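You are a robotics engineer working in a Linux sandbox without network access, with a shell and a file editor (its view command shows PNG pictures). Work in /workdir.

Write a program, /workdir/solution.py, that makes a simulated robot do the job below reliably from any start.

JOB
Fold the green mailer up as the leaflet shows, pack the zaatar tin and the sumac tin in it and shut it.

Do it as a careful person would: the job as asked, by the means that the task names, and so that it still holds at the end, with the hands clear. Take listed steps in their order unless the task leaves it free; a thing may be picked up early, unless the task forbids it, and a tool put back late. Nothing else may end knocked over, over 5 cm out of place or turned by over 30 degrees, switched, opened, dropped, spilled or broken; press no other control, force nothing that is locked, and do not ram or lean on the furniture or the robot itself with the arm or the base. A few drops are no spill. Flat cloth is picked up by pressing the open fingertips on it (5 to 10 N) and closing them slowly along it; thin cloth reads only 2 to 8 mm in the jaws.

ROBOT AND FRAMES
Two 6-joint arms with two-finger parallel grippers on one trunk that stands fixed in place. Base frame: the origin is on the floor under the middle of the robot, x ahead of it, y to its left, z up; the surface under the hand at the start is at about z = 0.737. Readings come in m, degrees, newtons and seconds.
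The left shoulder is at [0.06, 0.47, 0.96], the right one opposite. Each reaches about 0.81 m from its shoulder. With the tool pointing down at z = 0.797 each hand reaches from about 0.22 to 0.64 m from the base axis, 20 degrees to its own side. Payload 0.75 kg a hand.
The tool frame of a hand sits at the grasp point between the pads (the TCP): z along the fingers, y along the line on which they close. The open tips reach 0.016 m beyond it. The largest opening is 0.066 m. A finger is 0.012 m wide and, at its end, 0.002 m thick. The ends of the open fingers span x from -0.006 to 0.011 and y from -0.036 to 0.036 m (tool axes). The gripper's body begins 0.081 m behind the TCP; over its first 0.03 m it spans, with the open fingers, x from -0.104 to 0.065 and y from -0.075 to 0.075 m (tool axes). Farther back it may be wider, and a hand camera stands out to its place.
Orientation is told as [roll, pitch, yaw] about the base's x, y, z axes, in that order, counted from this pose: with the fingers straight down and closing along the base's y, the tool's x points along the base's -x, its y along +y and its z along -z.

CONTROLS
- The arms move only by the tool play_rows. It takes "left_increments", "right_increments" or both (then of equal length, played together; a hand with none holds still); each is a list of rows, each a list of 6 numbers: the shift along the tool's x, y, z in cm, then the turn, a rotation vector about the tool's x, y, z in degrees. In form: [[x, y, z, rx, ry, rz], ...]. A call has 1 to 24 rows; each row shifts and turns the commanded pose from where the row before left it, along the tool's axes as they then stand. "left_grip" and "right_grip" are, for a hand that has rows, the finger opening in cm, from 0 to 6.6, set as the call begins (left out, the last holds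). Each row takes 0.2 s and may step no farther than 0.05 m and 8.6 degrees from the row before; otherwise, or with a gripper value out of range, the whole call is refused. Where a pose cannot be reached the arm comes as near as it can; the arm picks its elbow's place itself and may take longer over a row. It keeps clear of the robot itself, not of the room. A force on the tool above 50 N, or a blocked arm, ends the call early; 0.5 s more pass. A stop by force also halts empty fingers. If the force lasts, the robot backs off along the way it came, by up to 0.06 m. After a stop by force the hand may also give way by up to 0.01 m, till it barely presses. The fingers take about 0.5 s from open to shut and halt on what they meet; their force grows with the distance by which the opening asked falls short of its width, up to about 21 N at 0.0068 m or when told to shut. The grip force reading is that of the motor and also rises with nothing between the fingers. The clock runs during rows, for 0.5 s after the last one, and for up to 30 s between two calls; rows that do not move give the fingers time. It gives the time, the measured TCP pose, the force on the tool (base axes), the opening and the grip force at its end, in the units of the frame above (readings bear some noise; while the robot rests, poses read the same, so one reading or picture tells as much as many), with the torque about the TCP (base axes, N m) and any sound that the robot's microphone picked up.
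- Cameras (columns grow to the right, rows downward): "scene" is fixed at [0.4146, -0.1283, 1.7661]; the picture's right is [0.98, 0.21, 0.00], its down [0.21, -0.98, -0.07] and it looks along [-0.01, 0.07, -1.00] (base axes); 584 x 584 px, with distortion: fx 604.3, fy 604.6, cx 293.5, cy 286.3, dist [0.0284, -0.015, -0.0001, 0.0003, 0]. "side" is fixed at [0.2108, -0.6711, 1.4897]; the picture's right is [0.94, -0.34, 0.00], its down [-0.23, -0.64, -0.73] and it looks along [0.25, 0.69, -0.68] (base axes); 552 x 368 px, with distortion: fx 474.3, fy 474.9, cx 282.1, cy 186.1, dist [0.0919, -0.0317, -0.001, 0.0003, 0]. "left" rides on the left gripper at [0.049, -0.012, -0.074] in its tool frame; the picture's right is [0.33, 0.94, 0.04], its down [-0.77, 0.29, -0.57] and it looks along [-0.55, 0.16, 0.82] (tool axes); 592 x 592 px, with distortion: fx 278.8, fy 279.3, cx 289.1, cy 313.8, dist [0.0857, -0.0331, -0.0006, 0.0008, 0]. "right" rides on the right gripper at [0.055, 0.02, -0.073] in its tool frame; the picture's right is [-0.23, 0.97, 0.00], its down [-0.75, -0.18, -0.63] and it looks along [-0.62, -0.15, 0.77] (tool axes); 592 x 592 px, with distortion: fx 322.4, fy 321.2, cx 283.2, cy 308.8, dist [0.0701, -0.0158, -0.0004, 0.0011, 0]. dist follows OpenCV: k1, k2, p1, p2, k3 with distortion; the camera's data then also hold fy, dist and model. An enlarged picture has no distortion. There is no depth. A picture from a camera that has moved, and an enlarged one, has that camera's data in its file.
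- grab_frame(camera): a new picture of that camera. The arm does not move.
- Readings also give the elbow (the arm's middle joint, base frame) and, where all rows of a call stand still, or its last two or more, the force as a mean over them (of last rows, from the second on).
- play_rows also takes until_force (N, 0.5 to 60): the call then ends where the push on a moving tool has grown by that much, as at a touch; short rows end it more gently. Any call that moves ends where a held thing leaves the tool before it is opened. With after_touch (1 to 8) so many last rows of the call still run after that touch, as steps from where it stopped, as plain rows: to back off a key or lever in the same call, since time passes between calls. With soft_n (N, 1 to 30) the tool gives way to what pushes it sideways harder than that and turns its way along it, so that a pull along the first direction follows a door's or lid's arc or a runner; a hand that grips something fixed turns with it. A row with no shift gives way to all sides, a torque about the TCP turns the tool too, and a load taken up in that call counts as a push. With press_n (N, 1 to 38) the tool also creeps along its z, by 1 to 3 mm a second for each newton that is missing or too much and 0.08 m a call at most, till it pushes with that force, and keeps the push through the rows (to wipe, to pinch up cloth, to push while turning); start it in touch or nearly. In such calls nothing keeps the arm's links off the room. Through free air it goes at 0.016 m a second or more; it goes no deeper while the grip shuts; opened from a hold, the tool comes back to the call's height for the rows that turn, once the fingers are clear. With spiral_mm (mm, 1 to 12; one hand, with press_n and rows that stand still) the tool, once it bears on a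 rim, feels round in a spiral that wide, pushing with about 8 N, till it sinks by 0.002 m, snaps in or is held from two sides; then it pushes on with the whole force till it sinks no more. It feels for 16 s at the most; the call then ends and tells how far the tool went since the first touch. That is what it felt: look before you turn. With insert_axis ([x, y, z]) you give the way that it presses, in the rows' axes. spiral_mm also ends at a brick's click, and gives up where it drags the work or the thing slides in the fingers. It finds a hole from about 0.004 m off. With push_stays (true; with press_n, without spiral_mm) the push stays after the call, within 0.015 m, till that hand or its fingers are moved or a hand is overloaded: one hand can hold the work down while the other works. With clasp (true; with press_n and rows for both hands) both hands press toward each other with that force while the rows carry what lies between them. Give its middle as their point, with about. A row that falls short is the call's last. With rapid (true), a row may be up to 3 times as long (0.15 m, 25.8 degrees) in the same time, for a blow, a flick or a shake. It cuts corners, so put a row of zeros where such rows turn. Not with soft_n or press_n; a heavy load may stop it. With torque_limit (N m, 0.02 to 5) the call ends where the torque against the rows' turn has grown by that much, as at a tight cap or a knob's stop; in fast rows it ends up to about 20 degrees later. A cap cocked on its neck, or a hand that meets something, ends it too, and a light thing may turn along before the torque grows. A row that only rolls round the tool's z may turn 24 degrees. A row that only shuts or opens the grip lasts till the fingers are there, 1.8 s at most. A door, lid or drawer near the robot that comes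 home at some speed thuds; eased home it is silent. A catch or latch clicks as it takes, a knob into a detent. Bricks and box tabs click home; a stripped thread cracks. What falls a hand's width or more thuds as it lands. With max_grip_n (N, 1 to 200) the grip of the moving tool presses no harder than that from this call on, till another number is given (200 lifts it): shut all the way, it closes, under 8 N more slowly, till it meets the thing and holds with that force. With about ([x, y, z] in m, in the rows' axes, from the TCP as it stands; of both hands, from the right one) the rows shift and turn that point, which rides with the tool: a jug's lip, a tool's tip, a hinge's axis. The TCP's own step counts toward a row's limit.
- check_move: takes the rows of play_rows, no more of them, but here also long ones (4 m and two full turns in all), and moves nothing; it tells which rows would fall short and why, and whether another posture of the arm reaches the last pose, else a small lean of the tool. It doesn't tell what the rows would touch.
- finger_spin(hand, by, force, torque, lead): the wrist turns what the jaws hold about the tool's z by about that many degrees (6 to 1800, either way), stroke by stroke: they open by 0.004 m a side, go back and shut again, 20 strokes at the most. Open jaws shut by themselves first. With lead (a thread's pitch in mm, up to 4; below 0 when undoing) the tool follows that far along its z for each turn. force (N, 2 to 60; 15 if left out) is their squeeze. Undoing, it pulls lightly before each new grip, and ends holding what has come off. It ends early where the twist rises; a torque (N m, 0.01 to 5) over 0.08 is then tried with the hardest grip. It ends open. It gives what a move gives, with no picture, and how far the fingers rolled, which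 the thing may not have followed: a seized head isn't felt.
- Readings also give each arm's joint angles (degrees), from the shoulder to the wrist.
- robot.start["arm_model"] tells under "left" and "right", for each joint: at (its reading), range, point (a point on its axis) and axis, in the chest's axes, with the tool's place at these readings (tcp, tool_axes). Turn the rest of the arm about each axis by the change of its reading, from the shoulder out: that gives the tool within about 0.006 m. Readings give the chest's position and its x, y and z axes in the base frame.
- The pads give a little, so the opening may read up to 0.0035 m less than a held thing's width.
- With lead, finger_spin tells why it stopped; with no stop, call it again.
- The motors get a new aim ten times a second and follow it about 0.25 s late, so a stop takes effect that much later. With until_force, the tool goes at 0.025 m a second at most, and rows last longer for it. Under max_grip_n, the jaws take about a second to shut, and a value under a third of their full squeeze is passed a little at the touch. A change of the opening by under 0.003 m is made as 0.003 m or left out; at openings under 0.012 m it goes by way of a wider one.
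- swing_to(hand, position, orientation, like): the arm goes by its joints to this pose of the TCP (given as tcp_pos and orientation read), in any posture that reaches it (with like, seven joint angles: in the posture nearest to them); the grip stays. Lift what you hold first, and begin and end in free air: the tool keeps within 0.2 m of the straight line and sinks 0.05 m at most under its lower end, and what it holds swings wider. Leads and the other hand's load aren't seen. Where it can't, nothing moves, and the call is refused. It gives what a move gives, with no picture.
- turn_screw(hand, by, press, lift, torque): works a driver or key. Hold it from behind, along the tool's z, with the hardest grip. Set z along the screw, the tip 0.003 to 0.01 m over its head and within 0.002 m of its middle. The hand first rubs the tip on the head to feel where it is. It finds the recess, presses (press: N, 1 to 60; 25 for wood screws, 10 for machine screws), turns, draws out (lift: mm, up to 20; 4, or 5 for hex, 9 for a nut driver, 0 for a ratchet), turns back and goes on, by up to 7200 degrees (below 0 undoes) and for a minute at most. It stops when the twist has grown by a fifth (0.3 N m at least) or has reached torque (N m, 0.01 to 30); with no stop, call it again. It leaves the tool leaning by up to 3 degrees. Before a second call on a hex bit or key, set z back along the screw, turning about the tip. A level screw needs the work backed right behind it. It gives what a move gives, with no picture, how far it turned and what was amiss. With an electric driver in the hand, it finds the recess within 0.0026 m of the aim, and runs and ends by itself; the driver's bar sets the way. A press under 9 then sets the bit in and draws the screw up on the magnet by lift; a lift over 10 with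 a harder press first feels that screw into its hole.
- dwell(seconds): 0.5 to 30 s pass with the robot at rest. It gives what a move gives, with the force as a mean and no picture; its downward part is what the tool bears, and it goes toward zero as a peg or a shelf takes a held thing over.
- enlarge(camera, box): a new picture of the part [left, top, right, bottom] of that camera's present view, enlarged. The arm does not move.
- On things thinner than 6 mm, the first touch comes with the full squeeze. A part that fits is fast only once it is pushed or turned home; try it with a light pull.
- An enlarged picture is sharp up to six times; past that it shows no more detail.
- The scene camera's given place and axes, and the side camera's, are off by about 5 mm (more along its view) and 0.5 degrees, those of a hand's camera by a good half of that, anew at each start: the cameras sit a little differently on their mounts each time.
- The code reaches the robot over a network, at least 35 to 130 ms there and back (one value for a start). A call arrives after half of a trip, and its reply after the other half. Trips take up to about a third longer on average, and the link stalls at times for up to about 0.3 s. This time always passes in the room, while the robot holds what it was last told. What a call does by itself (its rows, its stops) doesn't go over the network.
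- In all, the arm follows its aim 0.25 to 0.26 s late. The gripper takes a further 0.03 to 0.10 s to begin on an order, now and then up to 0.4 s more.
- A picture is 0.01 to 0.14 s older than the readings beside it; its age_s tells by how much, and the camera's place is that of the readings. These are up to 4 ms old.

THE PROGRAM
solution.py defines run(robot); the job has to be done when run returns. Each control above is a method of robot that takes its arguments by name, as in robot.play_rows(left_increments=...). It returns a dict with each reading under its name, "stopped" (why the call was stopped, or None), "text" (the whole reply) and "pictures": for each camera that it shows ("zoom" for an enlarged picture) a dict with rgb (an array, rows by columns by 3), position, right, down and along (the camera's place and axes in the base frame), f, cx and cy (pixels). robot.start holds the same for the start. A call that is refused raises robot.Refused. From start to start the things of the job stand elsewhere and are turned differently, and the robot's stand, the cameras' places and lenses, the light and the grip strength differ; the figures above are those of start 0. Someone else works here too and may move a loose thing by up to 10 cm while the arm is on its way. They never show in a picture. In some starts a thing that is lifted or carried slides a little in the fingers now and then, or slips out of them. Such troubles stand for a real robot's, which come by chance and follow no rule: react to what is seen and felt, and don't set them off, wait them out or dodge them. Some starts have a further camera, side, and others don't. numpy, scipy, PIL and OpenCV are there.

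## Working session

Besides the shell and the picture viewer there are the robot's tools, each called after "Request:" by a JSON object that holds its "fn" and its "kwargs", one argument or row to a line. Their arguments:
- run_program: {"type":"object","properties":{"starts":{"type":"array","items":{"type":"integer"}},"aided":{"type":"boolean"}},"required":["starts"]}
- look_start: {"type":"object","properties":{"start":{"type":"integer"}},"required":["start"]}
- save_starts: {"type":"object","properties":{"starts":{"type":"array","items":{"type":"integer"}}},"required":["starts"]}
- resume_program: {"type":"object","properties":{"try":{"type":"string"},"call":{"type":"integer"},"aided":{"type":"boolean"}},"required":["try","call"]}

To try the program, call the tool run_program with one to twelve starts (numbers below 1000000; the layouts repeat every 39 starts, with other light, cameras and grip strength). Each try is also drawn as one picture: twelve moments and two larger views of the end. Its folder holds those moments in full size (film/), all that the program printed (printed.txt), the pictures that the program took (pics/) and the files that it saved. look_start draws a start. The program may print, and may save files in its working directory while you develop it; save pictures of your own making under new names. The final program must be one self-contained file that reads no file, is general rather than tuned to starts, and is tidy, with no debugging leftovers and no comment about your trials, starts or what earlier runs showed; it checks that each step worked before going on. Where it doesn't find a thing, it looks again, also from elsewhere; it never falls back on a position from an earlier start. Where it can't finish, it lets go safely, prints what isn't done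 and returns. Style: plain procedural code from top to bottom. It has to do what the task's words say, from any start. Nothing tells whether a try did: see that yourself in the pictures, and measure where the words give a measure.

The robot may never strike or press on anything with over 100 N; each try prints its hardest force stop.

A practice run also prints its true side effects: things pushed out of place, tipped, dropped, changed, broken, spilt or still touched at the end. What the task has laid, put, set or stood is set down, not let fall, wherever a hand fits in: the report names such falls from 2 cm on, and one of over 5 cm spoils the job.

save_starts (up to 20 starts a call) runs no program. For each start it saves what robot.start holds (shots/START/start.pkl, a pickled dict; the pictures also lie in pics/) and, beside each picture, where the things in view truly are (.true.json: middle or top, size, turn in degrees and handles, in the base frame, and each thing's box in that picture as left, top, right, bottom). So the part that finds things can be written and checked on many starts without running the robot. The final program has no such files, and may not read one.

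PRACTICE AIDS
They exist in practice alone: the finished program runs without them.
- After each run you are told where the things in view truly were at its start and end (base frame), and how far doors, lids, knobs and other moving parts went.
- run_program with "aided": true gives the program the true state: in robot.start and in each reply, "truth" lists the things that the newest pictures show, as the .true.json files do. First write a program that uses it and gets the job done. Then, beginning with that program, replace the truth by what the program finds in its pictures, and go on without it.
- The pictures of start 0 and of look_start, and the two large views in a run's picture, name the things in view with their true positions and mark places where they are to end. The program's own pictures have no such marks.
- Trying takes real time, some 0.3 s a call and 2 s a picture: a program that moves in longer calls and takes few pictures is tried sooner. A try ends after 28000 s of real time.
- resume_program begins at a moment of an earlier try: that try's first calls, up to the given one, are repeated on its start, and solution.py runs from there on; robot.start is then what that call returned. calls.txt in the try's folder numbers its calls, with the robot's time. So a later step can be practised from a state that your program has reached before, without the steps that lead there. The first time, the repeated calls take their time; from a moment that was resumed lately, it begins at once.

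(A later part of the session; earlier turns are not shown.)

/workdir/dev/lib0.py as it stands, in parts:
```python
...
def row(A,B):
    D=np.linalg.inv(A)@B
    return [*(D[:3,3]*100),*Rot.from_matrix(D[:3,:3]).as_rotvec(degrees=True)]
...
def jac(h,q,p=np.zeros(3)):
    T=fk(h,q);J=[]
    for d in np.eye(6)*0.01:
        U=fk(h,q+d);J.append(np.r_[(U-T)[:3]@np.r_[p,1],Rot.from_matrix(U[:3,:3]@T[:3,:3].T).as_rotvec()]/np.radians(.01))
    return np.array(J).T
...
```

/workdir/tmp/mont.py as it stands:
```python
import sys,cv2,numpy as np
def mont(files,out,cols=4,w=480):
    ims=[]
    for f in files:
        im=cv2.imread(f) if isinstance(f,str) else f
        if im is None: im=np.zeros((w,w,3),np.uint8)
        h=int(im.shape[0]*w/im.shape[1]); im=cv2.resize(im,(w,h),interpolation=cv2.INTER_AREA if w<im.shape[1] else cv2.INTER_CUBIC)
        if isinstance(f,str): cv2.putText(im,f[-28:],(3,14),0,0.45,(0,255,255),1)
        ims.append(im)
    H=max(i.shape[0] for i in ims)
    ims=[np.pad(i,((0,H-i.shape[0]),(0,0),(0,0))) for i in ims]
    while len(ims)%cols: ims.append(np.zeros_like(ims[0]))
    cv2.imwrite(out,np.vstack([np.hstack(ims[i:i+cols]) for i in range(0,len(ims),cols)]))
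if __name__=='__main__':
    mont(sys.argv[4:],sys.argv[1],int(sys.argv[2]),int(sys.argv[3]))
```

```bash
mkdir -p /workdir/src && cd /workdir
cat > src/a_arm.py <<'E'
"""Folds the green mailer, packs the two tins in it and shuts it.

Lengths are in mm, angles in degrees, forces in N. A hand is named by its side: +1 left, -1 right.
A hand's pose has the tool's axes and lies between the fingertips. Poses of the work are given in
the mailer's frame: origin in the middle of its bottom, x toward the lid, y to the left, z up.
"""
import cv2
import numpy as np
from scipy.ndimage import map_coordinates
from scipy.optimize import least_squares
from scipy.spatial.transform import Rotation

S = {}  # all that is known of the robot and the work


class Failed(Exception):
    """A step could not be done."""


# ---------------------------------------------------------------- geometry

def cos(angle):
    return np.cos(np.radians(angle))


def sin(angle):
    return np.sin(np.radians(angle))


def rot(axes, angles):
    return Rotation.from_euler(axes, angles, degrees=True).as_matrix()


def pose(point=(0, 0, 0), axes=np.eye(3)):
    T = np.eye(4)
    T[:3, :3], T[:3, 3] = axes, point
    return T


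def twist(x):
    """The pose made of a shift x[:3] and a rotation vector x[3:]."""
    return pose(x[:3], Rotation.from_rotvec(x[3:6], degrees=True).as_matrix())


def difference(A, B):
    """The twist that leads from A to B, in the axes of A."""
    D = np.linalg.inv(A) @ B
    return np.r_[D[:3, 3], Rotation.from_matrix(D[:3, :3]).as_rotvec(degrees=True)]


def apply(T, points):
    return np.asarray(points) @ T[:3, :3].T + T[:3, 3]


def shifted(T, x=0, y=0, z=0):
    return pose((x, y, z)) @ T


def mirrored(T, side):
    """A pose laid out for the left side, taken to the given side."""
    M = np.diag([1.0, side, 1, 1])
    return M @ T @ M


def heading(T):
    return np.degrees(np.arctan2(T[1, 0], T[0, 0]))


# ---------------------------------------------------------------- the arms

HAND = {1: "left", -1: "right"}
DOWN = np.diag([-1.0, 1, -1])
TIP = pose((2.5, 0, 16))
UPPER_ARM, FOREARM, WRIST = np.array([59.55, 0, 300]), 300, 199.7
JOINT_LOW = np.array([-174, -103, 3, -174, 8, -174])
JOINT_HIGH = np.array([174, 69.5, 177, 174, 125, 174])
STIFFNESS = np.array([1.5, 5.9, 5.5, 0.3, 1.7, 0.25])  # N m per degree
FRICTION = np.array([0.14, 0.18, 0.42, 0.1, 0.2, 0.11])  # degrees by which a joint trails


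def shoulder(side):
    return np.array([60.0, 470 * side, 960])


def forward(side, q):
    """The hand's pose (base frame) at the joint angles q."""
    waist = rot("z", q[0])
    forearm = waist @ rot("y", q[1] + q[2] - 90)
    R = forearm @ rot("XYX", q[3:]) @ rot("y", 90)
    elbow = shoulder(side) + waist @ rot("y", q[1]) @ UPPER_ARM
    return pose(elbow + forearm[:, 0] * FOREARM + R[:, 2] * WRIST, R) @ TIP


def inverse(side, T):
    """The joint angles for a pose of the hand (base frame)."""
    w = apply(T @ np.linalg.inv(TIP), (0, 0, -WRIST)) - shoulder(side)
    out, far, upper = np.hypot(w[0], w[1]), np.linalg.norm(w), np.linalg.norm(UPPER_ARM)
    rise = np.arctan2(w[2], out) + np.arccos(np.clip((upper**2 + far**2 - FOREARM**2) / (2 * upper * far), -1, 1))
    waist = np.degrees(np.arctan2(w[1], w[0]))
    lift = 90 - np.degrees(rise + np.arctan2(UPPER_ARM[0], UPPER_ARM[2]))
    dip = np.degrees(np.arctan2(upper * np.sin(rise) - w[2], out - upper * np.cos(rise)))
    wrist = Rotation.from_matrix(rot("ZY", [waist, dip]).T @ T[:3, :3] @ rot("y", -90))
    return np.r_[waist, lift, dip + 90 - lift, wrist.as_euler("XYX", degrees=True)]


def in_reach(side, T):
    q = inverse(side, T)
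    return np.abs(forward(side, q) - T).max() < 0.1 and (q > JOINT_LOW).all() and (q < JOINT_HIGH).all()


def lead(side, q, moving, force):
    """By how much the soft joints must be led to stand at q and push with that force at the tips."""
    waist = rot("z", q[0])
    forearm = waist @ rot("YX", [q[1] + q[2] - 90, q[3]])
    along = (forearm @ rot("y", q[4]))[:, 0]
    elbow = shoulder(side) + waist @ rot("y", q[1]) @ UPPER_ARM
    wrist = elbow + forearm[:, 0] * FOREARM
    axes = np.array([waist[:, 2], waist[:, 1], waist[:, 1], forearm[:, 0], forearm[:, 1], along])
    pivots = np.array([shoulder(side), shoulder(side), elbow, wrist, wrist, wrist])

    def torques(point, push):
        return (np.cross(point - pivots, push) * axes).sum(1) / 1000

    weight = (torques(0.3 * shoulder(side) + 0.7 * elbow, (0, 0, 7.85)) * [0, 1, 0, 0, 0, 0]
              + torques((elbow + wrist) / 2, (0, 0, 7.35)) + torques(wrist + along * 100, (0, 0, 7.35)))
    sag = weight * [0, 0.15, 0.25, 0, 0, 0] + [0, 0, 0, 0, 0.2, 0]
    drag = moving * (FRICTION + abs(weight) * [0, 0.085, 0, 0, 0, 0])
    return sag + drag + torques(forward(side, q)[:3, 3], force) / STIFFNESS


def read_pose(side):
    reply, name = S["reply"], HAND[side]
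    return pose(np.array(reply[name + "_tcp_pos"]) * 1000, rot("xyz", reply[name + "_orientation"]) @ DOWN) @ TIP


def joints(side):
    """The true joint angles: the readings with their calibrated offsets."""
    return inverse(side, read_pose(side)) + S["offsets"][side]


def here(side):
    """Where the hand is, in the mailer's frame."""
    return np.linalg.inv(S["box"]) @ forward(side, joints(side))


def aimed(side):
    """Where the hand was last sent, in the mailer's frame."""
    return np.linalg.inv(S["box"]) @ S["aim"][side]


def opening(side):
    return S["reply"][HAND[side] + "_grip_width"] * 1000


def swing(side, T):
    """Takes the arm by its joints to a pose (base frame), which also makes its command known."""
    tcp = T @ np.linalg.inv(TIP)
    angles = Rotation.from_matrix(T[:3, :3] @ DOWN).as_euler("xyz", degrees=True)
    S["reply"] = S["robot"].swing_to(hand=HAND[side], position=(tcp[:3, 3] / 1000).tolist(), orientation=angles.tolist())
    S["command"][side] = S["aim"][side] = T
    S["force"][side] = np.zeros(3)


def play(commands, grip, **options):
    """Sends lists of commanded poses (base frame) as rows, after checking that none falls short."""
    for first in range(0, max(map(len, commands.values())), 24):
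        rows = {}
        for side, poses in commands.items():
            chain = [S["command"][side]] + poses[first:first + 24]
            rows[HAND[side] + "_increments"] = [(difference(A, B) * [0.1, 0.1, 0.1, 1, 1, 1]).tolist()
                                                for A, B in zip(chain, chain[1:])]
        verdict = S["robot"].check_move(**rows)["text"]
        if "short" in verdict:
            raise Failed(verdict)
        grips = {HAND[side] + "_grip": float(width) / 10 for side, width in grip.items()}
        S["reply"] = S["robot"].play_rows(**rows, **grips, **options)
        for side, poses in commands.items():
            S["command"][side] = poses[first:first + 24][-1]
        if S["reply"]["stopped"]:
            for side in HAND:
                S["command"][side], S["aim"][side] = read_pose(side), forward(side, joints(side))
                S["force"][side] = np.zeros(3)
            raise Failed(S["reply"]["stopped"])


def move(paths, step=25, grip=None, force=None, rest=1, **options):
    """Moves the hands through poses {side: pose or list}, at most step mm a row.

    force {side: vector or list} is what the tips are to push with at those poses.
    """
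    paths = {side: S["box"] @ np.reshape(path, (-1, 4, 4)) for side, path in paths.items()}
    count = max(map(len, paths.values()))
    pushes = {side: np.broadcast_to((force or {}).get(side, 0.0), (count, 3)) @ S["box"][:3, :3].T for side in paths}
    before = {side: joints(side) for side in paths}
    commands = {side: [] for side in paths}
    aim, push = dict(S["aim"]), dict(S["force"])
    for i in range(count):
        ways = {side: difference(aim[side], paths[side][i]) for side in paths}
        rows = max(max(np.linalg.norm(way[:3]) / step, np.linalg.norm(way[3:]) / min(6, step),
                       np.linalg.norm(pushes[side][i] - push[side]) / 8) for side, way in ways.items())
        rows = max(1, int(np.ceil(rows)))
        for side, way in ways.items():
            for part in np.arange(1, rows + 1) / rows:
                T = aim[side] @ twist(way * part)
                if not in_reach(side, T):
                    raise Failed(f"the {HAND[side]} arm does not reach")
                q = inverse(side, T)
                change, before[side] = q - before[side], q
                S["moving"][side] = np.where(abs(change) > 0.03, np.sign(change), S["moving"][side])
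                ahead = lead(side, q, S["moving"][side], push[side] + (pushes[side][i] - push[side]) * part)
                commands[side].append(forward(side, q + ahead - S["offsets"][side]))
            aim[side], push[side] = paths[side][i], pushes[side][i]
    chain = {side: [S["command"][side]] for side in paths}
    for targets in zip(*commands.values()):
        ways = [difference(chain[side][-1], T) for side, T in zip(paths, targets)]
        rows = 1 + int(max(max(np.linalg.norm(way[:3]) / 48, np.linalg.norm(way[3:]) / 8.4) for way in ways))
        for side, way in zip(paths, ways):
            chain[side] += [chain[side][-1] @ twist(way * (j + 1) / rows) for j in range(rows)]
    play({side: poses[1:] + poses[-1:] * rest for side, poses in chain.items()}, grip or {}, **options)
    S["aim"], S["force"] = aim, push


def tool(point, lean=0, toward=0, spin=0):
    """Tips at point, the hand leaning toward that azimuth; at spin 0 the fingers close along y."""
    return pose(point, rot("ZYZ", [toward, lean, spin - toward]) @ DOWN)


def touch_down(poses, depth=6, newtons=8, **options):
    """Lowers the hands {side: pose} till they bear on what lies at those poses. Gives where they bear."""
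    move({side: shifted(T, z=-depth) for side, T in poses.items()}, step=4, rest=2,
         force={side: (0, 0, -newtons) for side in poses}, **options)
    found = {side: shifted(T, z=here(side)[2, 3] - T[2, 3]) for side, T in poses.items()}
    if any(found[side][2, 3] < T[2, 3] - depth - 2 for side, T in poses.items()):
        raise Failed("nothing bears the fingertips")
    return found


def press(poses, newtons, depth=6):
    """Sets the fingertips down and leaves them pressing. Gives where they bear."""
    found = touch_down(poses, depth)
    move(found, force={side: (0, 0, -newtons) for side in poses})
    return found


def begin(robot):
    S.update(robot=robot, reply=robot.start, box=pose(), angles={}, cameras={})
    for key in ("offsets", "mount", "moving"):
        S[key] = {side: np.zeros(6) for side in HAND}
    S["force"] = {side: np.zeros(3) for side in HAND}
    S["command"] = {side: read_pose(side) for side in HAND}
    S["aim"] = dict(S["command"])


E
cat > src/b_box.py <<'E'
# ---------------------------------------------------------------- the mailer

def symmetric(half):
    return half + [(x, -y) for x, y in half[::-1]]


CARD = 3.0
EAR = [(0, 3.5), (51, 3.5), (55, 7), (55, 37.5), (30.5, 51), (0, 53.5)]
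WING = [(0, 2), (11.8, 5), (20.8, 12), (30.3, 23), (38.1, 36), (46.1, 52.5), (46.1, 92), (0, 108.5)]

# Each panel: its parent, its crease's place and heading in the parent's frame, and its outline in
# its own frame, in which x runs away from the crease and z points into the finished box.
PANELS = {
    "bottom": (None, (0, 0), 0, symmetric([(59, 93.2), (-59, 93.2)])),
    "front": ("bottom", (-59, 0), 180, symmetric([(44.4, 2.8), (47.2, 7.8), (55, 11), (55, 90), (0, 90)])),
    "back": ("bottom", (59, 0), 0, symmetric([(55, 90), (0, 90)])),
    "lid": ("back", (55, 0), 0, symmetric([(115, 82.3), (0, 82.3)])),
    "tuck": ("lid", (115, 0), 0,
             symmetric([(49.3, 55.6), (47.6, 64), (42.9, 71.2), (35.7, 75.9), (27.3, 77.6), (0, 77.6)])),
}
for g in HAND:
    PANELS["outer", g] = ("bottom", (0, 93.2 * g), 90 * g, symmetric([(55.1, 60.5), (0, 60.5)]))
    PANELS["top", g] = (("outer", g), (55.1, 0), 0, symmetric([(6.9, 56.2), (0, 56.5)]))
    PANELS["inner", g] = (("top", g), (6.9, 0), 0, symmetric([(53.1, 53.5), (0, 56.2)]))
    PANELS["front ear", g] = ("front", (0, -90 * g), -90 * g, [(x, y * g) for x, y in EAR][::g])
    PANELS["back ear", g] = ("back", (0, 90 * g), 90 * g, [(x, -y * g) for x, y in EAR][::-g])
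    PANELS["wing", g] = ("lid", (0, 82.2 * g), 90 * g, [(x, -y * g) for x, y in WING][::-g])


def crease(name, angles):
    """The frame of a panel as it would lie unfolded, in the mailer's frame."""
    parent, place, turn, _ = PANELS[name]
    T = pose((*place, 0), rot("z", turn))
    return panel(parent, angles) @ T if parent else T


def panel(name, angles):
    return crease(name, angles) @ pose(axes=rot("y", -angles.get(name, 0)))


E
```

```text
(no output)
```

```bash
cd /workdir && ls runs/005_start0/pics | grep png | head -60 | tr '\n' ' '; python tmp/mont.py tmp/m.png 4 390 $(ls runs/005_start0/pics/*right.png | sed -n '3p;9p') $(ls runs/005_start0/pics/*left.png | sed -n '4p;10p') $(ls runs/005_start19/pics/*right.png | sed -n '3p;9p') $(ls runs/005_start19/pics/*left.png | sed -n '4p;10p') runs/005_start0/pics/*zoom.png runs/005_start19/pics/*zoom.png
```

```text
000_left.png 000_right.png 000_scene.png 000_side.png 002_scene.png 004_right.png 007_right.png 009_right.png 012_right.png 014_right.png 016_right.png 019_right.png 021_right.png 023_right.png 026_right.png 028_right.png 030_right.png 033_right.png 035_right.png 037_right.png 040_right.png 042_right.png 044_right.png 047_right.png 049_right.png 051_right.png 055_left.png 057_left.png 060_left.png 062_left.png 064_left.png 067_left.png 069_left.png 071_left.png 074_left.png 076_left.png 078_left.png 081_left.png 083_left.png 085_left.png 088_left.png 090_left.png 092_left.png 095_left.png 097_left.png 099_left.png 102_left.png 107_zoom.png 109_zoom.png 
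```

View /workdir/tmp/m.png

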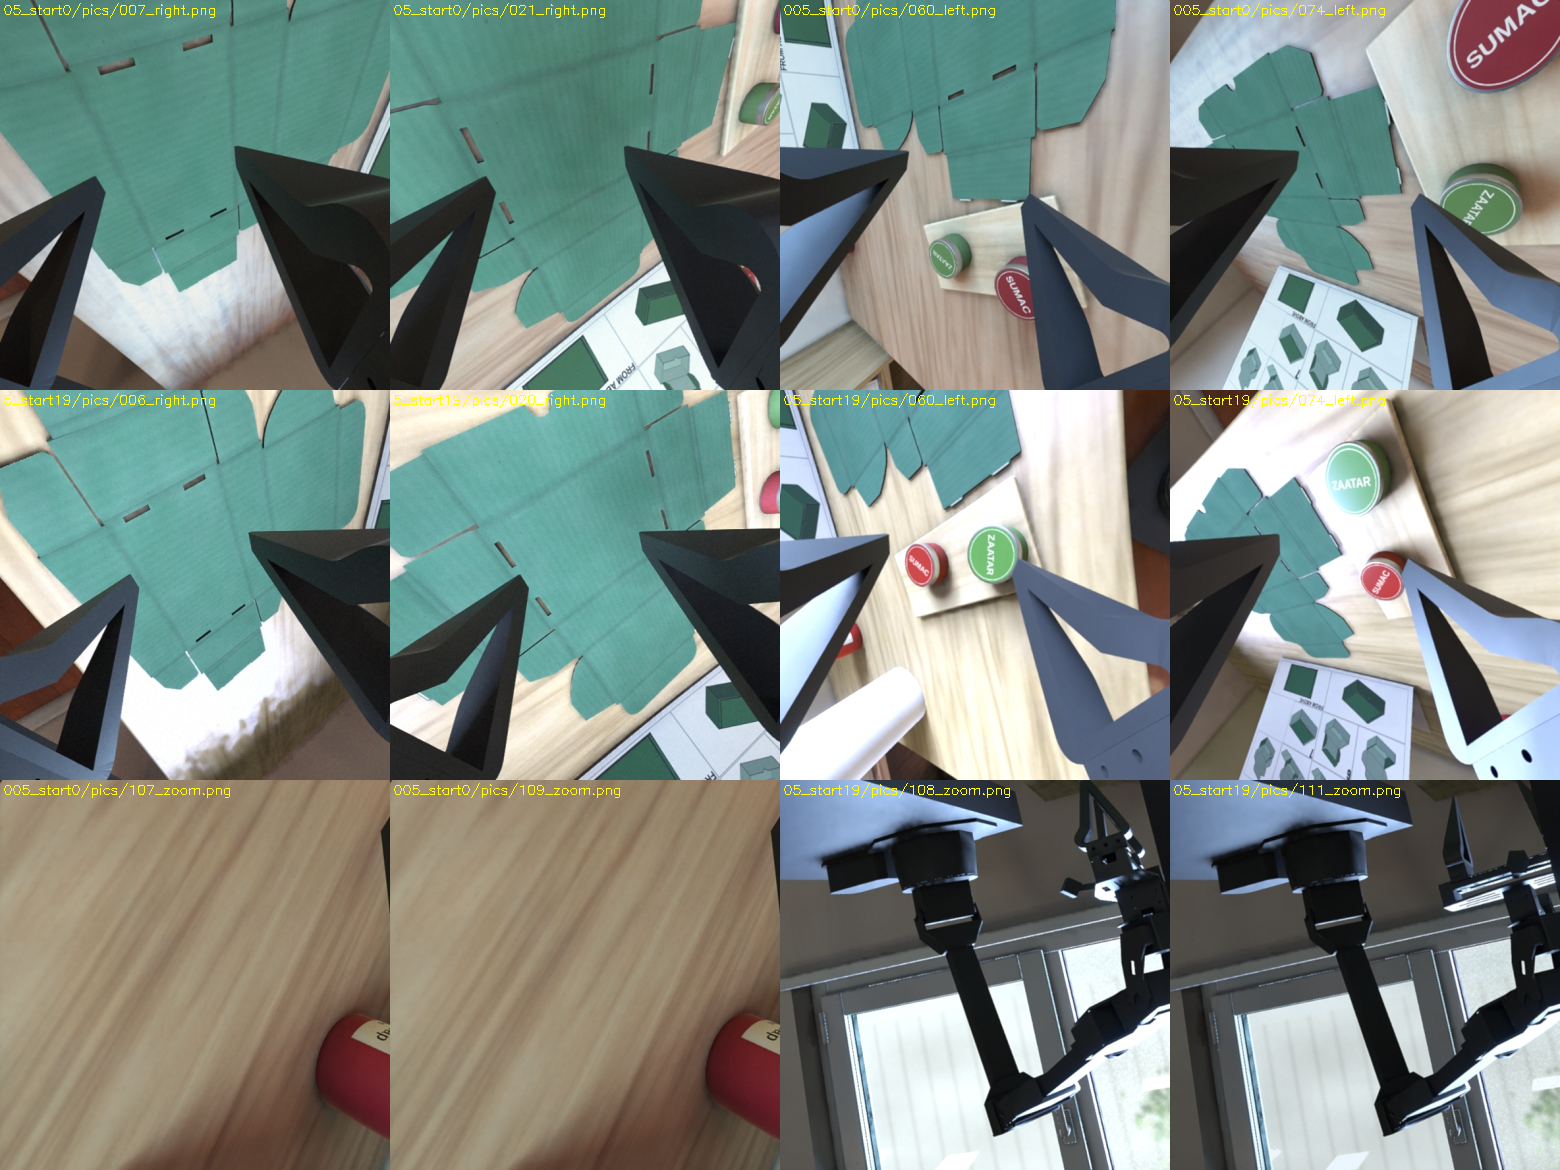

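```bash
cd /workdir && cat > src/c_eye.py <<'E'
# ---------------------------------------------------------------- seeing

def stated_pose(picture):
    U, _, V = np.linalg.svd(np.c_[picture["right"], picture["down"], picture["along"]])
    return pose(np.array(picture["position"]) * 1000, U @ V)


def project(picture, points, camera=None):
    """Pixels of points in the base frame."""
    camera = picture["pose"] if camera is None else camera
    seen = (np.asarray(points) - camera[:3, 3]) @ camera[:3, :3]
    x, y = (seen[..., i] / np.maximum(seen[..., 2], 1) for i in (0, 1))
    k1, k2, p1, p2 = picture.get("dist", np.zeros(5))[:4]
    r2 = np.minimum(x * x + y * y, 3)
    radial = 1 + k1 * r2 + k2 * r2 * r2 + 2 * np.clip(p1 * y + p2 * x, -0.01, 0.01)
    return np.stack([(x * radial + p2 * r2) * picture["f"] + picture["cx"],
                     (y * radial + p1 * r2) * picture.get("fy", picture["f"]) + picture["cy"]], -1)


def prepared(picture, camera):
    return dict(picture, pose=camera, smooth=cv2.GaussianBlur(picture["rgb"].astype(np.float32), (0, 0), 0.8))


def hand_picture(side):
    picture = S["robot"].grab_frame(camera=HAND[side])["pictures"][HAND[side]]
    picture["bracket"] = np.linalg.inv(read_pose(side)) @ stated_pose(picture)
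    return prepared(picture, forward(side, joints(side)) @ picture["bracket"] @ twist(S["mount"][side]))


def room_picture(name="scene", around=None):
    """A picture of a fixed camera, enlarged to the points around (base frame) if these are given."""
    if around is None:
        picture = S["cameras"][name] = S["robot"].grab_frame(camera=name)["pictures"][name]
    else:
        whole = S["cameras"][name]
        pixels = np.clip(project(whole, around, stated_pose(whole)), 0, whole["rgb"].shape[1::-1])
        box = [int(v) for v in (*pixels.min(0), *pixels.max(0))]
        picture = S["robot"].enlarge(camera=name, box=box)["pictures"]["zoom"]
    return prepared(picture, S["mount"].get(name, pose()) @ stated_pose(picture))


def colours(picture, pixels):
    """The colours at these pixels; NaN outside the picture."""
    where = [pixels[..., 1], pixels[..., 0]]
    return np.stack([map_coordinates(picture["smooth"][..., i], where, order=1, cval=np.nan) for i in range(3)], -1)


def greenness(rgb):
    return (rgb[..., 1] - rgb[..., 0]) / (rgb[..., 1] + rgb[..., 0] + 20)


def top_view(picture, height, xs, ys):
    """The picture laid on a level plane: rows follow xs, columns ys (base frame)."""
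    x, y = np.meshgrid(xs, ys, indexing="ij")
    return colours(picture, project(picture, np.stack([x, y, np.full(x.shape, height)], -1)))


def corners(name, angles):
    outline = np.array(PANELS[name][3])
    return apply(panel(name, angles), np.c_[outline, np.zeros(len(outline))])


def rim_points(name, spacing=4):
    """Points along a panel's edges and the edges' directions there, in the panel's frame."""
    outline = np.array([(x, y, 0) for x, y in PANELS[name][3]])
    points, directions = [], []
    for a, b in zip(outline, np.roll(outline, -1, 0)):
        count = int(np.linalg.norm(b - a) / spacing)
        points += [a + (b - a) * (i + 0.5) / count for i in range(count)]
        directions += [(b - a) / np.linalg.norm(b - a)] * count
    return np.array(points), np.array(directions)


def match_outline(picture, camera, box, angles, radius):
    """Seeks the mailer's outline within radius pixels of where the model has it.

    Gives the model's points (mailer's frame), the pixels found for them and the outline's normals there.
    """
    mask = np.zeros(picture["rgb"].shape[:2], np.uint8)
    points, normals = [], []
    for name in PANELS:
        rim, directions = rim_points(name)
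        T = panel(name, angles)
        faces = [apply(T, rim + (0, 0, z)) for z in (-CARD / 2, CARD / 2)]
        low, high = (project(picture, apply(box, face), camera) for face in faces)
        middle, ahead, inward = (project(picture, apply(box @ T, rim + d), camera)
                                 for d in (0, directions, np.cross((0, 0, 1), directions)))
        normal = (ahead - middle)[:, ::-1] * (1, -1)
        normal *= (np.sign(((middle - inward) * normal).sum(1)) / (np.linalg.norm(normal, axis=1) + 1e-9))[:, None]
        points.append(np.where(((high - low) * normal).sum(1)[:, None] > 0, faces[1], faces[0]))
        normals.append(normal)
        cv2.fillPoly(mask, [np.clip(middle, -3000, 3000).round().astype(np.int32)], 1)
    points, normals = np.vstack(points), np.vstack(normals)
    pixels = project(picture, apply(box, points), camera)
    free = sum(map_coordinates(mask, (pixels + normals * d).T[::-1], order=0, cval=1) for d in (2, 5, 9)) == 0
    points, normals, pixels = points[free], normals[free], pixels[free]

    steps = np.arange(-radius - 5, radius + 5.1, 0.5)
    rgb = colours(picture, pixels[:, None] + normals[:, None] * steps[:, None])
    red, green = rgb[..., 0], greenness(rgb)
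    plausible = (green[:, :-20] > 0.07) & (green[:, 16:-4] < green[:, :-20] - 0.06) & (green[:, 16:-4] < 0.06)
    rise = np.nan_to_num(np.where(plausible, red[:, 12:-8] - red[:, 8:-12], 0))
    near_peak = abs(np.arange(rise.shape[1]) - rise.argmax(1)[:, None]) <= 4
    weight = np.maximum(rise - 0.5 * rise.max(1)[:, None], 0) * near_peak
    found = pixels + normals * (weight @ steps[10:-10] / (weight.sum(1) + 1e-9))[:, None]
    good = rise.max(1) > 6
    return points[good], found[good], normals[good]


def fit_camera(picture, box, radii):
    """The camera's pose that fits the flat blank, the information matrix of that fit and its good points."""
    camera = picture["pose"]
    for radius in radii:
        points, found, normals = match_outline(picture, camera, box, {}, radius)
        points = apply(box, points)

        def misses(x):
            return np.r_[((project(picture, points, camera @ twist(x)) - found) * normals).sum(1), x * radius / 100]

        fit = least_squares(misses, np.zeros(6), loss="cauchy", f_scale=max(0.5, radius / 5), max_nfev=15)
        camera = camera @ twist(fit.x)
    return camera, fit.jac.T @ fit.jac, (abs(fit.fun) < 1).sum()


def level(x):
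    return pose(x[:3], rot("z", x[3]))


def fit_box(pictures, box, angles, radii=(16, 8, 4, 3)):
    """The mailer's place on the table that fits these pictures, and the number of good points."""
    for radius in radii:
        matches = [(picture, *match_outline(picture, picture["pose"], box, angles, radius)) for picture in pictures]

        def misses(x):
            T = box @ level((x[0], x[1], 0, x[2]))
            return np.concatenate([((project(picture, apply(T, points)) - found) * normals).sum(1)
                                   for picture, points, found, normals in matches] + [x / 5])

        fit = least_squares(misses, np.zeros(3), loss="cauchy", f_scale=max(0.7, radius / 5))
        box = box @ level((fit.x[0], fit.x[1], 0, fit.x[2]))
    return box, (abs(fit.fun) < 1.5).sum()


def seek_blank(picture, height):
    """The best match of the flat blank's shape among the green in a picture, and its score (1 is perfect)."""
    cell, half = 5, 64
    xs, ys = np.arange(-200, 950, cell), np.arange(-900, 700, cell)
    green = np.nan_to_num(np.clip((greenness(top_view(picture, height, xs, ys)) - 0.08) / 0.05, -1, 1))
    best = (-1, None)
    for turn in range(-90, 91, 3):
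        shape = np.zeros((2 * half + 1,) * 2, np.float32)
        for name in PANELS:
            outline = (corners(name, {}) @ rot("z", turn).T)[:, 1::-1] / cell + half
            cv2.fillPoly(shape, [outline.round().astype(np.int32)], 1)
        template = 2 * shape - cv2.dilate(shape, np.ones((11, 11)))
        _, score, _, (j, i) = cv2.minMaxLoc(cv2.matchTemplate(green.astype(np.float32), template, cv2.TM_CCORR))
        if score / abs(template).sum() > best[0]:
            best = (score / abs(template).sum(), level((xs[i + half], ys[j + half], height, turn)))
    return fit_box([picture], best[1], {}, (8, 4, 3))[0], best[0]


def solve_calibration(views):
    """Finds the joints' offsets, the hand cameras' seats and the blank's place from views of the blank."""
    box = S["box"]

    def camera(view, offsets, mount):
        return forward(view["side"], view["joints"] + offsets) @ view["bracket"] @ twist(mount)

    for view in views:
        plain = camera(view, 0, np.zeros(6))
        slack = np.array([difference(plain, camera(view, d, np.zeros(6))) for d in np.eye(6) * 0.08])
        view["whiten"] = np.linalg.inv(np.linalg.cholesky(slack.T @ slack + 2 * np.linalg.inv(view["information"])))

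    def misses(x):
        placed, own = box @ level(x[24:]), {1: x[:12], -1: x[12:24]}
        return np.concatenate([view["whiten"] @ difference(placed @ view["seen"], camera(view, *own[view["side"]].reshape(2, 6)))
                               for view in views] + [x / ([1, 1, 1, 2, 2, 3, 3, 3, 3, 0.4, 0.4, 0.4] * 2 + [30] * 4)])

    fit = least_squares(misses, np.zeros(28), loss="soft_l1", f_scale=2)
    for side, own in ((1, fit.x[:12]), (-1, fit.x[12:24])):
        S["offsets"][side], S["mount"][side] = own.reshape(2, 6)
        S["aim"][side] = forward(side, joints(side))
    S["box"] = box @ level(fit.x[24:])
    return np.median(abs(fit.fun))


E
cat > src/dev.py <<'E'
import pickle
np.set_printoptions(suppress=True,precision=1,linewidth=200)
TN={'front':'front wall','back':'back wall','lid':'lid','tuck':'tuck flap'}
for g,n in HAND.items():
    TN.update({('outer',g):n+' outer wall',('top',g):n+' wall top',('inner',g):n+' inner wall',('front ear',g):n+' front ear',('back ear',g):n+' back ear',('wing',g):n+' lid wing'})
def short(k): return k if isinstance(k,str) else k[0].replace('front ','f').replace('back ','b')+'.LR'[k[1]]
def truth(r=None): return {t['name'].replace('green mailer','').strip():t for t in (r or S['reply']).get('truth',[])}
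def true_box(r=None):
    T=truth(r);m=T[''];return level((*(np.array(m['centre'])*1000),m['yaw']+90))
def show(tag,hs=(),r=None):
    T=truth(r);m=T.get('');A=S.setdefault('true',{});ch=[]
    for k,v in TN.items():
        if v in T and abs(T[v]['now']-A.get(k,0))>0.9: ch.append(f"{short(k)}={T[v]['now']:.0f}");A[k]=T[v]['now']
    b=''
    if m:
        d=difference(S['box'],true_box(r))[[0,1,2,5]].round().astype(int).tolist()+[m['tilt']]
        if d!=S.get('lastd'): b='box'+str(d).replace(' ','')
        S['lastd']=d
    f=lambda a:str(np.round(a).astype(int).tolist()).replace(' ','')
    print(tag,*['.LR'[g]+'e'+f((here(g)-aimed(g))[:3,3])+'F'+f(S['reply'][HAND[g]+'_wrist_force']) for g in hs],b,*ch,*[l for l in S['reply']['text'].split('\n') if l and not l.startswith(('left','right','chest','t:'))])
def save(tag='state'):
    pickle.dump({k:v for k,v in S.items() if k not in('robot',)},open(tag+'.pkl','wb'));print('saved',tag,'t',S['reply']['t'])
def load(robot,run,tag='state'):
    import glob
    S.update(pickle.load(open(glob.glob(f'/workdir/runs/{run}*/{tag}.pkl')[0],'rb')));S['robot']=robot
def snap(name='side',r=170):
    if name not in S['cameras']: room_picture(name)
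    return room_picture(name,apply(S['box'],[(x,y,z) for x in(-r*.7,r*.7) for y in(-r,r) for z in(0,r)]))
E
cat > tmp/t1.py <<'E'
import json,time
for f in 'a_arm b_box c_eye dev'.split(): exec(open(f'src/{f}.py').read())
for n in PANELS:
    o=np.array(PANELS[n][3]);assert cv2.contourArea(o.astype('f'),True)>0,n
for s in range(39):
    st=pickle.load(open(f'shots/{s}/start.pkl','rb'));c=st['pictures']['scene']
    tr=json.load(open(f'shots/{s}/pics/000_scene.true.json'))['things']
    t=time.time();B,sc=seek_blank(prepared(c,stated_pose(c)),742)
    print(s,round(sc,2),difference(true_box({'truth':tr}),B)[[0,1,2,5]].round(),end='; ')
print(time.time()-t)
E
python tmp/t1.py
```

```text
0 0.76 [-10.   1.   4.   0.]; 1 0.68 [ 2. -6. -3.  1.]; 2 0.82 [15. -1.  2. -0.]; 3 0.77 [ 2.  2. -1. -1.]; 4 0.86 [ 4. -4. -1.  0.]; 5 0.7 [-4.  4.  3.  0.]; 6 0.82 [-4.  2.  7.  0.]; 7 0.71 [ 9.  5.  1. -0.]; 8 0.8 [ 2.  2. -5.  0.]; 9 0.81 [-5. -4.  9.  1.]; 10 0.8 [-7.  7.  8.  0.]; 11 0.76 [ 2.  2.  6. -1.]; 12 0.88 [10. -6. -6.  0.]; 13 0.87 [  2. -12.   0.  -1.]; 14 0.91 [ 2.  0. -3.  0.]; 15 0.87 [  4. -11.   0.   0.]; 16 0.63 [ 10. -12.  -8.  -0.]; 17 0.82 [  3. -15.   9.   0.]; 18 0.81 [ 0.  4. -1.  0.]; 19 0.92 [ 5. -5. -1. -0.]; 20 0.77 [ 1. -4.  7.  0.]; 21 0.76 [20. -0. -2.  1.]; 22 0.86 [-6.  1.  0.  1.]; 23 0.76 [-12.  -3.   3.   0.]; 24 0.81 [10. 10. -6.  1.]; 25 0.86 [-2. -5.  6.  1.]; 26 0.87 [ 2. -3. -3.  1.]; 27 0.8 [-11.  -1.   1.  -0.]; 28 0.87 [-5.  0.  2.  1.]; 29 0.83 [-6.  7.  7. -0.]; 30 0.88 [ 3. -1.  6.  0.]; 31 0.54 [ 2.  6. -9. -1.]; 32 0.64 [ 6. -4. -4. -0.]; 33 0.66 [ 0.  7. -5. -0.]; 34 0.91 [-3.  3. -1.  0.]; 35 0.75 [-7. -1. -9. -0.]; 36 0.72 [  2. -12.   2.  -0.]; 37 0.7 [4. 1. 0. 1.]; 38 0.9 [-11.   5.   7.   0.]; 0.20235204696655273
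```

```bash
cd /workdir && cat > src/d_job.py <<'E'
# ---------------------------------------------------------------- getting ready

def parked(side):
    return np.linalg.inv(S["box"]) @ mirrored(tool((330, 380, 960), 0, 0, -30), side)


def from_shoulder(side, point, least=8):
    """A pose with the tips at point (mailer's frame) that leans toward the shoulder as little as it can."""
    toward = apply(np.linalg.inv(S["box"]), shoulder(side)) - point
    toward = np.degrees(np.arctan2(toward[1], toward[0]))
    for lean in range(least, 41, 4):
        T = tool(point, lean, toward, toward + 180)
        if in_reach(side, S["box"] @ shifted(T, -15 * cos(toward), -15 * sin(toward), -25)):
            return T
    return None


def drag_blank(goal):
    """Both hands press on the flat parts of the blank and slide it to goal (base frame)."""
    way = difference(S["box"], goal)
    stages = [twist(way * part) for part in np.linspace(0, 1, 6)]
    paths = {}
    for side in HAND:
        for x, y in ((0, 150), (0, 175), (85, 105), (175, 80)):
            path = [from_shoulder(side, apply(stage, (x, y * side, CARD / 2))) for stage in stages]
            if all(T is not None and (S["box"] @ T)[0, 3] > 290 for T in path):
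                paths[side] = path
                break
        else:
            raise Failed("the blank is out of reach")
    move({side: shifted(paths[side][0], z=110) for side in HAND}, 45, grip={1: 0, -1: 0}, rest=0)
    move({side: shifted(paths[side][0], z=15) for side in HAND}, rest=0)
    found = press({side: paths[side][0] for side in HAND}, 12, depth=12)
    paths = {side: [shifted(T, z=found[side][2, 3] - CARD / 2) for T in paths[side]] for side in HAND}
    move(paths, 10, force={side: (0, 0, -12) for side in HAND})
    move({side: paths[side][-1] for side in HAND}, rest=0)
    move({side: shifted(paths[side][-1], z=110) for side in HAND}, rest=0)
    S["box"] = goal
    move({side: parked(side) for side in HAND}, 45)


def calibrate():
    """Each hand looks at the flat blank in many postures; from that the arms and cameras are trued."""
    views = []
    for side in HAND:
        for lean, toward, spin in ((30, 120, -58), (40, 90, -100), (35, 90, -180), (5, 120, -188), (20, 180, -130),
                                   (20, -90, -90), (20, -90, 0), (5, 120, 72), (35, 90, 90), (40, 90, 0)):
            T = tool((35, 115 if toward < 0 else 50, 0), lean, toward, spin) @ pose((20, 0, -170))
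            move({side: mirrored(T, side)}, 45, grip={side: 66}, rest=2)
            picture = hand_picture(side)
            camera, information, count = fit_camera(picture, S["box"], (45, 30, 20, 12, 6, 3, 3))
            S.setdefault('dbg',[]).append((picture,S['moving'][side].copy(),count,side,camera))  # DEV
            if count > 50:
                views.append(dict(side=side, joints=inverse(side, read_pose(side)), bracket=picture["bracket"],
                                  seen=np.linalg.inv(S["box"]) @ camera, information=information))
                views[-1]['moving']=S['moving'][side].copy()  # DEV
        move({side: parked(side)}, 45)
    print('cal',solve_calibration(views),[d[2] for d in S['dbg']],S['offsets'],S['mount'])  # DEV
    S['views']=views;S.pop('dbg')  # DEV


E
cat > src/x.py <<'E'
def run(robot):
    begin(robot)
    for g in(-1,1): swing(g,parked(g))
    S['box'],sc=seek_blank(room_picture(),742)
    x,y,z=S['box'][:3,3]
    drag_blank(level((300,-10 if y>-100 and truth()['narrow beech board']['centre'][1]>.27 else y+10,z,0)))
    S['box'],sc=seek_blank(room_picture(),742);show('dragged');print(S['box'][:3,3],heading(S['box']))
    calibrate();room_picture();S['reply']=robot.dwell(seconds=.5);show('cal');print(S['box'][:3,3],heading(S['box']),truth()['']['foot_top_z'])
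    save()
    for lean,to,spin in((10,90,-90),(30,90,-90),(15,90,0),(15,90,90),(15,90,0),(15,90,-90),(15,90,-180),(10,-90,-90)):
        P={g:mirrored(tool((30,150,1.5),lean,to,spin),g) for g in HAND}
        move({g:shifted(P[g],z=25) for g in HAND},grip={1:0,-1:0})
        F=touch_down(P,3,4);a=[here(g)[2,3] for g in HAND]
        move(F,force={g:(0,0,-20) for g in HAND},rest=2);show((lean,to,spin,np.array(a),np.array([here(g)[2,3] for g in HAND])),HAND)
        move({g:[F[g],shifted(P[g],z=25)] for g in HAND})
E
cat > b.sh <<'E'
cat src/a_arm.py src/b_box.py src/c_eye.py src/d_job.py src/dev.py ${1:-src/x.py} > solution.py
E
sh b.sh
```

```text
(no output)
```

Request:
{"fn": "run_program", "kwargs": {
  "starts": [27],
  "aided": true
}}

```text
start 27: the program crashed; ended at 10 s after 9 calls; force stops 1, the hardest at 62 N; side effects: parcel right inner is still touched; parcel left roll is still touched; picture: runs/015_start27/film.png
truly, at the start (base frame, m): green mailer middle [0.327, -0.068, 0.741], turned -85.0 degrees; zaatar tin middle [0.282, 0.284, 0.764], turned -113.0 degrees; green mailer inside top [0.331, -0.067, 0.742], turned -85.0 degrees; sumac tin middle [0.355, 0.295, 0.764], turned 153.0 degrees; green mailer front wall middle [0.241, -0.075, 0.741], turned to 0.0 degrees (shut 90.0, open 0.0); narrow beech board middle [0.328, 0.286, 0.744], turned 80.0 degrees; green mailer left outer wall middle [0.317, 0.053, 0.741], turned to -0.0 degrees (shut 90.0, open 0.0); green mailer left front ear middle [0.233, 0.041, 0.741], turned to -0.0 degrees (shut 90.0, open 0.0); green mailer back wall middle [0.414, -0.061, 0.741], turned to -0.0 degrees (shut 90.0, open 0.0); green mailer left wall top middle [0.315,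 0.084, 0.741], turned to 0.0 degrees (shut 90.0, open 0.0); green mailer right front ear middle [0.252, -0.19, 0.741], turned to -0.0 degrees (shut 90.0, open 0.0); green mailer right outer wall middle [0.337, -0.188, 0.741], turned to -0.0 degrees (shut 90.0, open 0.0); green mailer left back ear middle [0.403, 0.055, 0.741], turned to 0.0 degrees (shut 90.0, open 0.0); green mailer left inner wall middle [0.312, 0.114, 0.741], turned to 0.0 degrees (shut 90.0, open 0.0); green mailer right wall top middle [0.34, -0.219, 0.741], turned to 0.0 degrees (shut 90.0, open 0.0); green mailer right back ear middle [0.422, -0.176, 0.741], turned to 0.0 degrees (shut 90.0, open 0.0)
truly, at the end (base frame, m): green mailer middle [0.328, -0.068, 0.741], turned -85.0 degrees; zaatar tin middle [0.282, 0.284, 0.764], turned -113.0 degrees; green mailer inside top [0.332, -0.068, 0.742], turned -85.0 degrees; sumac tin middle [0.355, 0.295, 0.764], turned 153.0 degrees; green mailer right wall top middle [0.341, -0.219, 0.741], turned to -0.5 degrees (shut 90.0, open 0.0); green mailer left wall top middle [0.315, 0.083, 0.741], turned to 0.2 degrees (shut 90.0, open 0.0); green mailer right inner wall middle [0.343, -0.25, 0.741], turned to 0.4 degrees (shut 90.0, open 0.0); green mailer left outer wall middle [0.318, 0.053, 0.741], turned to -0.1 degrees (shut 90.0, open 0.0); green mailer right outer wall middle [0.338, -0.189, 0.741], turned to 0.0 degrees (shut 90.0, open 0.0); green mailer left inner wall middle [0.313, 0.114, 0.741], turned to -0.0 degrees (shut 90.0, open 0.0); green mailer left front ear middle [0.233, 0.04, 0.741], turned to 0.0 degrees (shut 90.0, open 0.0); green mailer right front ear middle [0.253, -0.191, 0.741], turned to 0.0 degrees (shut 90.0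, open 0.0); green mailer right back ear middle [0.423, -0.176, 0.741], turned to -0.0 degrees (shut 90.0, open 0.0); green mailer left back ear middle [0.403, 0.055, 0.741], turned to 0.0 degrees (shut 90.0, open 0.0); green mailer front wall middle [0.242, -0.075, 0.741], turned to 0.0 degrees (shut 90.0, open 0.0); green mailer back wall middle [0.414, -0.061, 0.741], turned to -0.0 degrees (shut 90.0, open 0.0)
truly, parts that move: green mailer front wall turns from 90 (shut) to 0 (open) degrees: 0 at the start, 0 to 0 on the way, 0 at the end; green mailer left outer wall turns from 90 (shut) to 0 (open) degrees: -0 at the start, -0.1 to -0 on the way, -0.1 at the end; green mailer left front ear turns from 90 (shut) to 0 (open) degrees: -0 at the start, -0 to -0 on the way, 0 at the end; green mailer back wall turns from 90 (shut) to 0 (open) degrees: -0 at the start, -0 to -0 on the way, -0 at the end; green mailer left wall top turns from 90 (shut) to 0 (open) degrees: 0 at the start, 0 to 0.2 on the way, 0.2 at the end; green mailer right front ear turns from 90 (shut) to 0 (open) degrees: -0 at the start, -0 to -0 on the way, 0 at the end; green mailer right outer wall turns from 90 (shut) to 0 (open) degrees: -0 at the start, -0 to -0 on the way, 0 at the end; green mailer left back ear turns from 90 (shut) to 0 (open) degrees: 0 at the start, 0 to 0 on the way, 0 at the end
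Traceback (most recent call last):
  File "solution.py", line 574, in run
    drag_blank(level((300,-10 if y>-100 and truth()['narrow beech board']['centre'][1]>.27 else y+10,z,0)))
    ~~~~~~~~~~^^^^^^^^^^^^^^^^^^^^^^^^^^^^^^^^^^^^^^^^^^^^^^^^^^^^^^^^^^^^^^^^^^^^^^^^^^^^^^^^^^^^^^^^^^^^^
  File "solution.py", line 512, in drag_blank
    found = press({side: paths[side][0] for side in HAND}, 12, depth=12)
  File "solution.py", line 240, in press
    found = touch_down(poses, depth)
  File "solution.py", line 230, in touch_down
    move({side: shifted(T, z=-depth) for side, T in poses.items()}, step=4, rest=2,
    ~~~~^^^^^^^^^^^^^^^^^^^^^^^^^^^^^^^^^^^^^^^^^^^^^^^^^^^^^^^^^^^^^^^^^^^^^^^^^^^
  File "solution.py", line 219, in move
    play({side: poses[1:] + poses[-1:] * rest for side, poses in chain.items()}, grip or {}, **options)
    ~~~~^^^^^^^^^^^^^^^^^^^^^^^^^^^^^^^^^^^^^^^^^^^^^^^^^^^^^^^^^^^^^^^^^^^^^^^^^^^^^^^^^^^^^^^^^^^^^^^
  File "solution.py", line 183, in play
    raise Failed(S["reply"]["stopped"])
<run_path>.Failed: stopped in row 9 (right hand): the force on the tool passed its limit at 62 N (the readings are from after the stop); the commanded pose is now the measured one
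```

```bash
cd /workdir
cat > ed.py <<'E'
import re
def sub(f,a,b):
    s=open(f).read();assert s.count(a)==1,(s.count(a),a);open(f,'w').write(s.replace(a,b))
def setfn(f,name,code):
    s=open(f).read();m=re.search(r'^def '+name+r'\(.*?\n\n\n',s,re.S|re.M);code=code.strip('\n');code=code+'\n\n\n' if code else ''
    open(f,'w').write(s[:m.start()]+code+s[m.end():] if m else s+code)
A,B,C,D='src/a_arm.py','src/b_box.py','src/c_eye.py','src/d_job.py'
E
python - <<'E'
from ed import *
setfn(A,'touch_down','''
def touch_down(poses, newtons):
    """Sets the fingertips {side: pose} down on what lies there. Gives the poses in which they bear.

    The joints give by about a millimetre for each newton, so the push also finds a surface that lies lower.
    """
    move(poses, force={side: (0, 0, newtons / 2) for side in poses}, rest=0)
    move({side: [T] * 5 for side, T in poses.items()},
         force={side: [(0, 0, z * newtons) for z in (0.2, -0.1, -0.4, -0.7, -1)] for side in poses})
    found = {side: pose(here(side)[:3, 3], T[:3, :3]) for side, T in poses.items()}
    move(found, force={side: (0, 0, -newtons) for side in poses}, rest=0)
    return found
''')
setfn(A,'press','')
sub(D,'''    move({side: shifted(paths[side][0], z=15) for side in HAND}, rest=0)
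    found = press({side: paths[side][0] for side in HAND}, 12, depth=12)
    paths = {side: [shifted(T, z=found[side][2, 3] - CARD / 2) for T in paths[side]] for side in HAND}
''','''    move({side: shifted(paths[side][0], z=25) for side in HAND}, rest=0)
    found = touch_down({side: paths[side][0] for side in HAND}, 20)
    paths = {side: [shifted(T, *(found[side] - paths[side][0])[:3, 3]) for T in paths[side]] for side in HAND}
''')
sub('src/x.py','touch_down(P,3,4)','touch_down(P,6)')
E
sh b.sh
```

```text
(no output)
```

Request:
{"fn": "run_program", "kwargs": {
  "starts": [27],
  "aided": true
}}

```text
start 27: the program crashed; ended at 62 s after 60 calls; force stops 0; side effects: none; picture: runs/016_start27/film.png
truly, at the start (base frame, m): green mailer middle [0.327, -0.068, 0.741], turned -85.0 degrees; zaatar tin middle [0.282, 0.284, 0.764], turned -113.0 degrees; green mailer inside top [0.331, -0.067, 0.742], turned -85.0 degrees; sumac tin middle [0.355, 0.295, 0.764], turned 153.0 degrees; green mailer front wall middle [0.241, -0.075, 0.741], turned to 0.0 degrees (shut 90.0, open 0.0); narrow beech board middle [0.328, 0.286, 0.744], turned 80.0 degrees; green mailer left outer wall middle [0.317, 0.053, 0.741], turned to -0.0 degrees (shut 90.0, open 0.0); green mailer left front ear middle [0.233, 0.041, 0.741], turned to -0.0 degrees (shut 90.0, open 0.0); green mailer back wall middle [0.414, -0.061, 0.741], turned to -0.0 degrees (shut 90.0, open 0.0); green mailer left wall top middle [0.315, 0.084, 0.741], turned to 0.0 degrees (shut 90.0, open 0.0); green mailer right front ear middle [0.252, -0.19, 0.741], turned to -0.0 degrees (shut 90.0, open 0.0); green mailer right outer wall middle [0.337, -0.188, 0.741], turned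 to -0.0 degrees (shut 90.0, open 0.0); green mailer left back ear middle [0.403, 0.055, 0.741], turned to 0.0 degrees (shut 90.0, open 0.0); green mailer left inner wall middle [0.312, 0.114, 0.741], turned to 0.0 degrees (shut 90.0, open 0.0); green mailer right wall top middle [0.34, -0.219, 0.741], turned to 0.0 degrees (shut 90.0, open 0.0); green mailer right back ear middle [0.422, -0.176, 0.741], turned to 0.0 degrees (shut 90.0, open 0.0)
truly, at the end (base frame, m): green mailer middle [0.318, -0.022, 0.741], turned -87.0 degrees; zaatar tin middle [0.282, 0.284, 0.764], turned -113.0 degrees; green mailer inside top [0.322, -0.022, 0.742], turned -87.0 degrees; sumac tin middle [0.355, 0.295, 0.764], turned 153.0 degrees; green mailer right inner wall middle [0.327, -0.204, 0.741], turned to 0.2 degrees (shut 90.0, open 0.0); green mailer right wall top middle [0.326, -0.174, 0.741], turned to -0.1 degrees (shut 90.0, open 0.0); green mailer right outer wall middle [0.324, -0.143, 0.741], turned to 0.0 degrees (shut 90.0, open 0.0); green mailer right back ear middle [0.409, -0.133, 0.741], turned to 0.0 degrees (shut 90.0, open 0.0); green mailer right front ear middle [0.239, -0.142, 0.741], turned to 0.0 degrees (shut 90.0, open 0.0); green mailer right lid wing middle [0.496, -0.115, 0.741], turned to 0.0 degrees (shut 90.0, open 0.0); green mailer back wall middle [0.405, -0.018, 0.741], turned to -0.0 degrees (shut 90.0, open 0.0); narrow beech board middle [0.328, 0.286, 0.744], turned 80.0 degrees; green mailer front wall middle [0.232, -0.026, 0.741], turned to 0.0 degrees (shut 90.0, open 0.0); green mailer lid middle [0.489, -0.013, 0.741], turned to 0.0 degrees (shut 90.0, open 0.0); green mailer tuck flap middle [0.57, -0.009, 0.741], turned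 to -0.0 degrees (shut 90.0, open 0.0); spray bottle middle [0.59, 0.49, 0.874], turned -136.0 degrees
truly, parts that move: green mailer front wall turns from 90 (shut) to 0 (open) degrees: 0 at the start, 0 to 0 on the way, 0 at the end; green mailer left outer wall turns from 90 (shut) to 0 (open) degrees: -0 at the start, -0.1 to -0 on the way, -0 at the end; green mailer left front ear turns from 90 (shut) to 0 (open) degrees: -0 at the start, -0 to -0 on the way, 0 at the end; green mailer back wall turns from 90 (shut) to 0 (open) degrees: -0 at the start, -0 to -0 on the way, -0 at the end; green mailer left wall top turns from 90 (shut) to 0 (open) degrees: 0 at the start, -0.1 to 0.4 on the way, -0 at the end; green mailer right front ear turns from 90 (shut) to 0 (open) degrees: -0 at the start, -0 to -0 on the way, 0 at the end; green mailer right outer wall turns from 90 (shut) to 0 (open) degrees: -0 at the start, -0 to -0 on the way, 0 at the end; green mailer left back ear turns from 90 (shut) to 0 (open) degrees: 0 at the start, 0 to 0 on the way, 0 at the end
dragged box[11,1,-1,0,0]
[306.7 -23.8 742. ] 3.138742997900345
Traceback (most recent call last):
  File "solution.py", line 572, in run
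    calibrate();room_picture();S['reply']=robot.dwell(seconds=.5);show('cal');print(S['box'][:3,3],heading(S['box']),truth()['']['foot_top_z'])
    ~~~~~~~~~^^
  File "solution.py", line 524, in calibrate
    move({side: mirrored(T, side)}, 45, grip={side: 66}, rest=2)
    ~~~~^^^^^^^^^^^^^^^^^^^^^^^^^^^^^^^^^^^^^^^^^^^^^^^^^^^^^^^^
  File "solution.py", line 206, in move
    raise Failed(f"the {HAND[side]} arm does not reach")
<run_path>.Failed: the right arm does not reach
```

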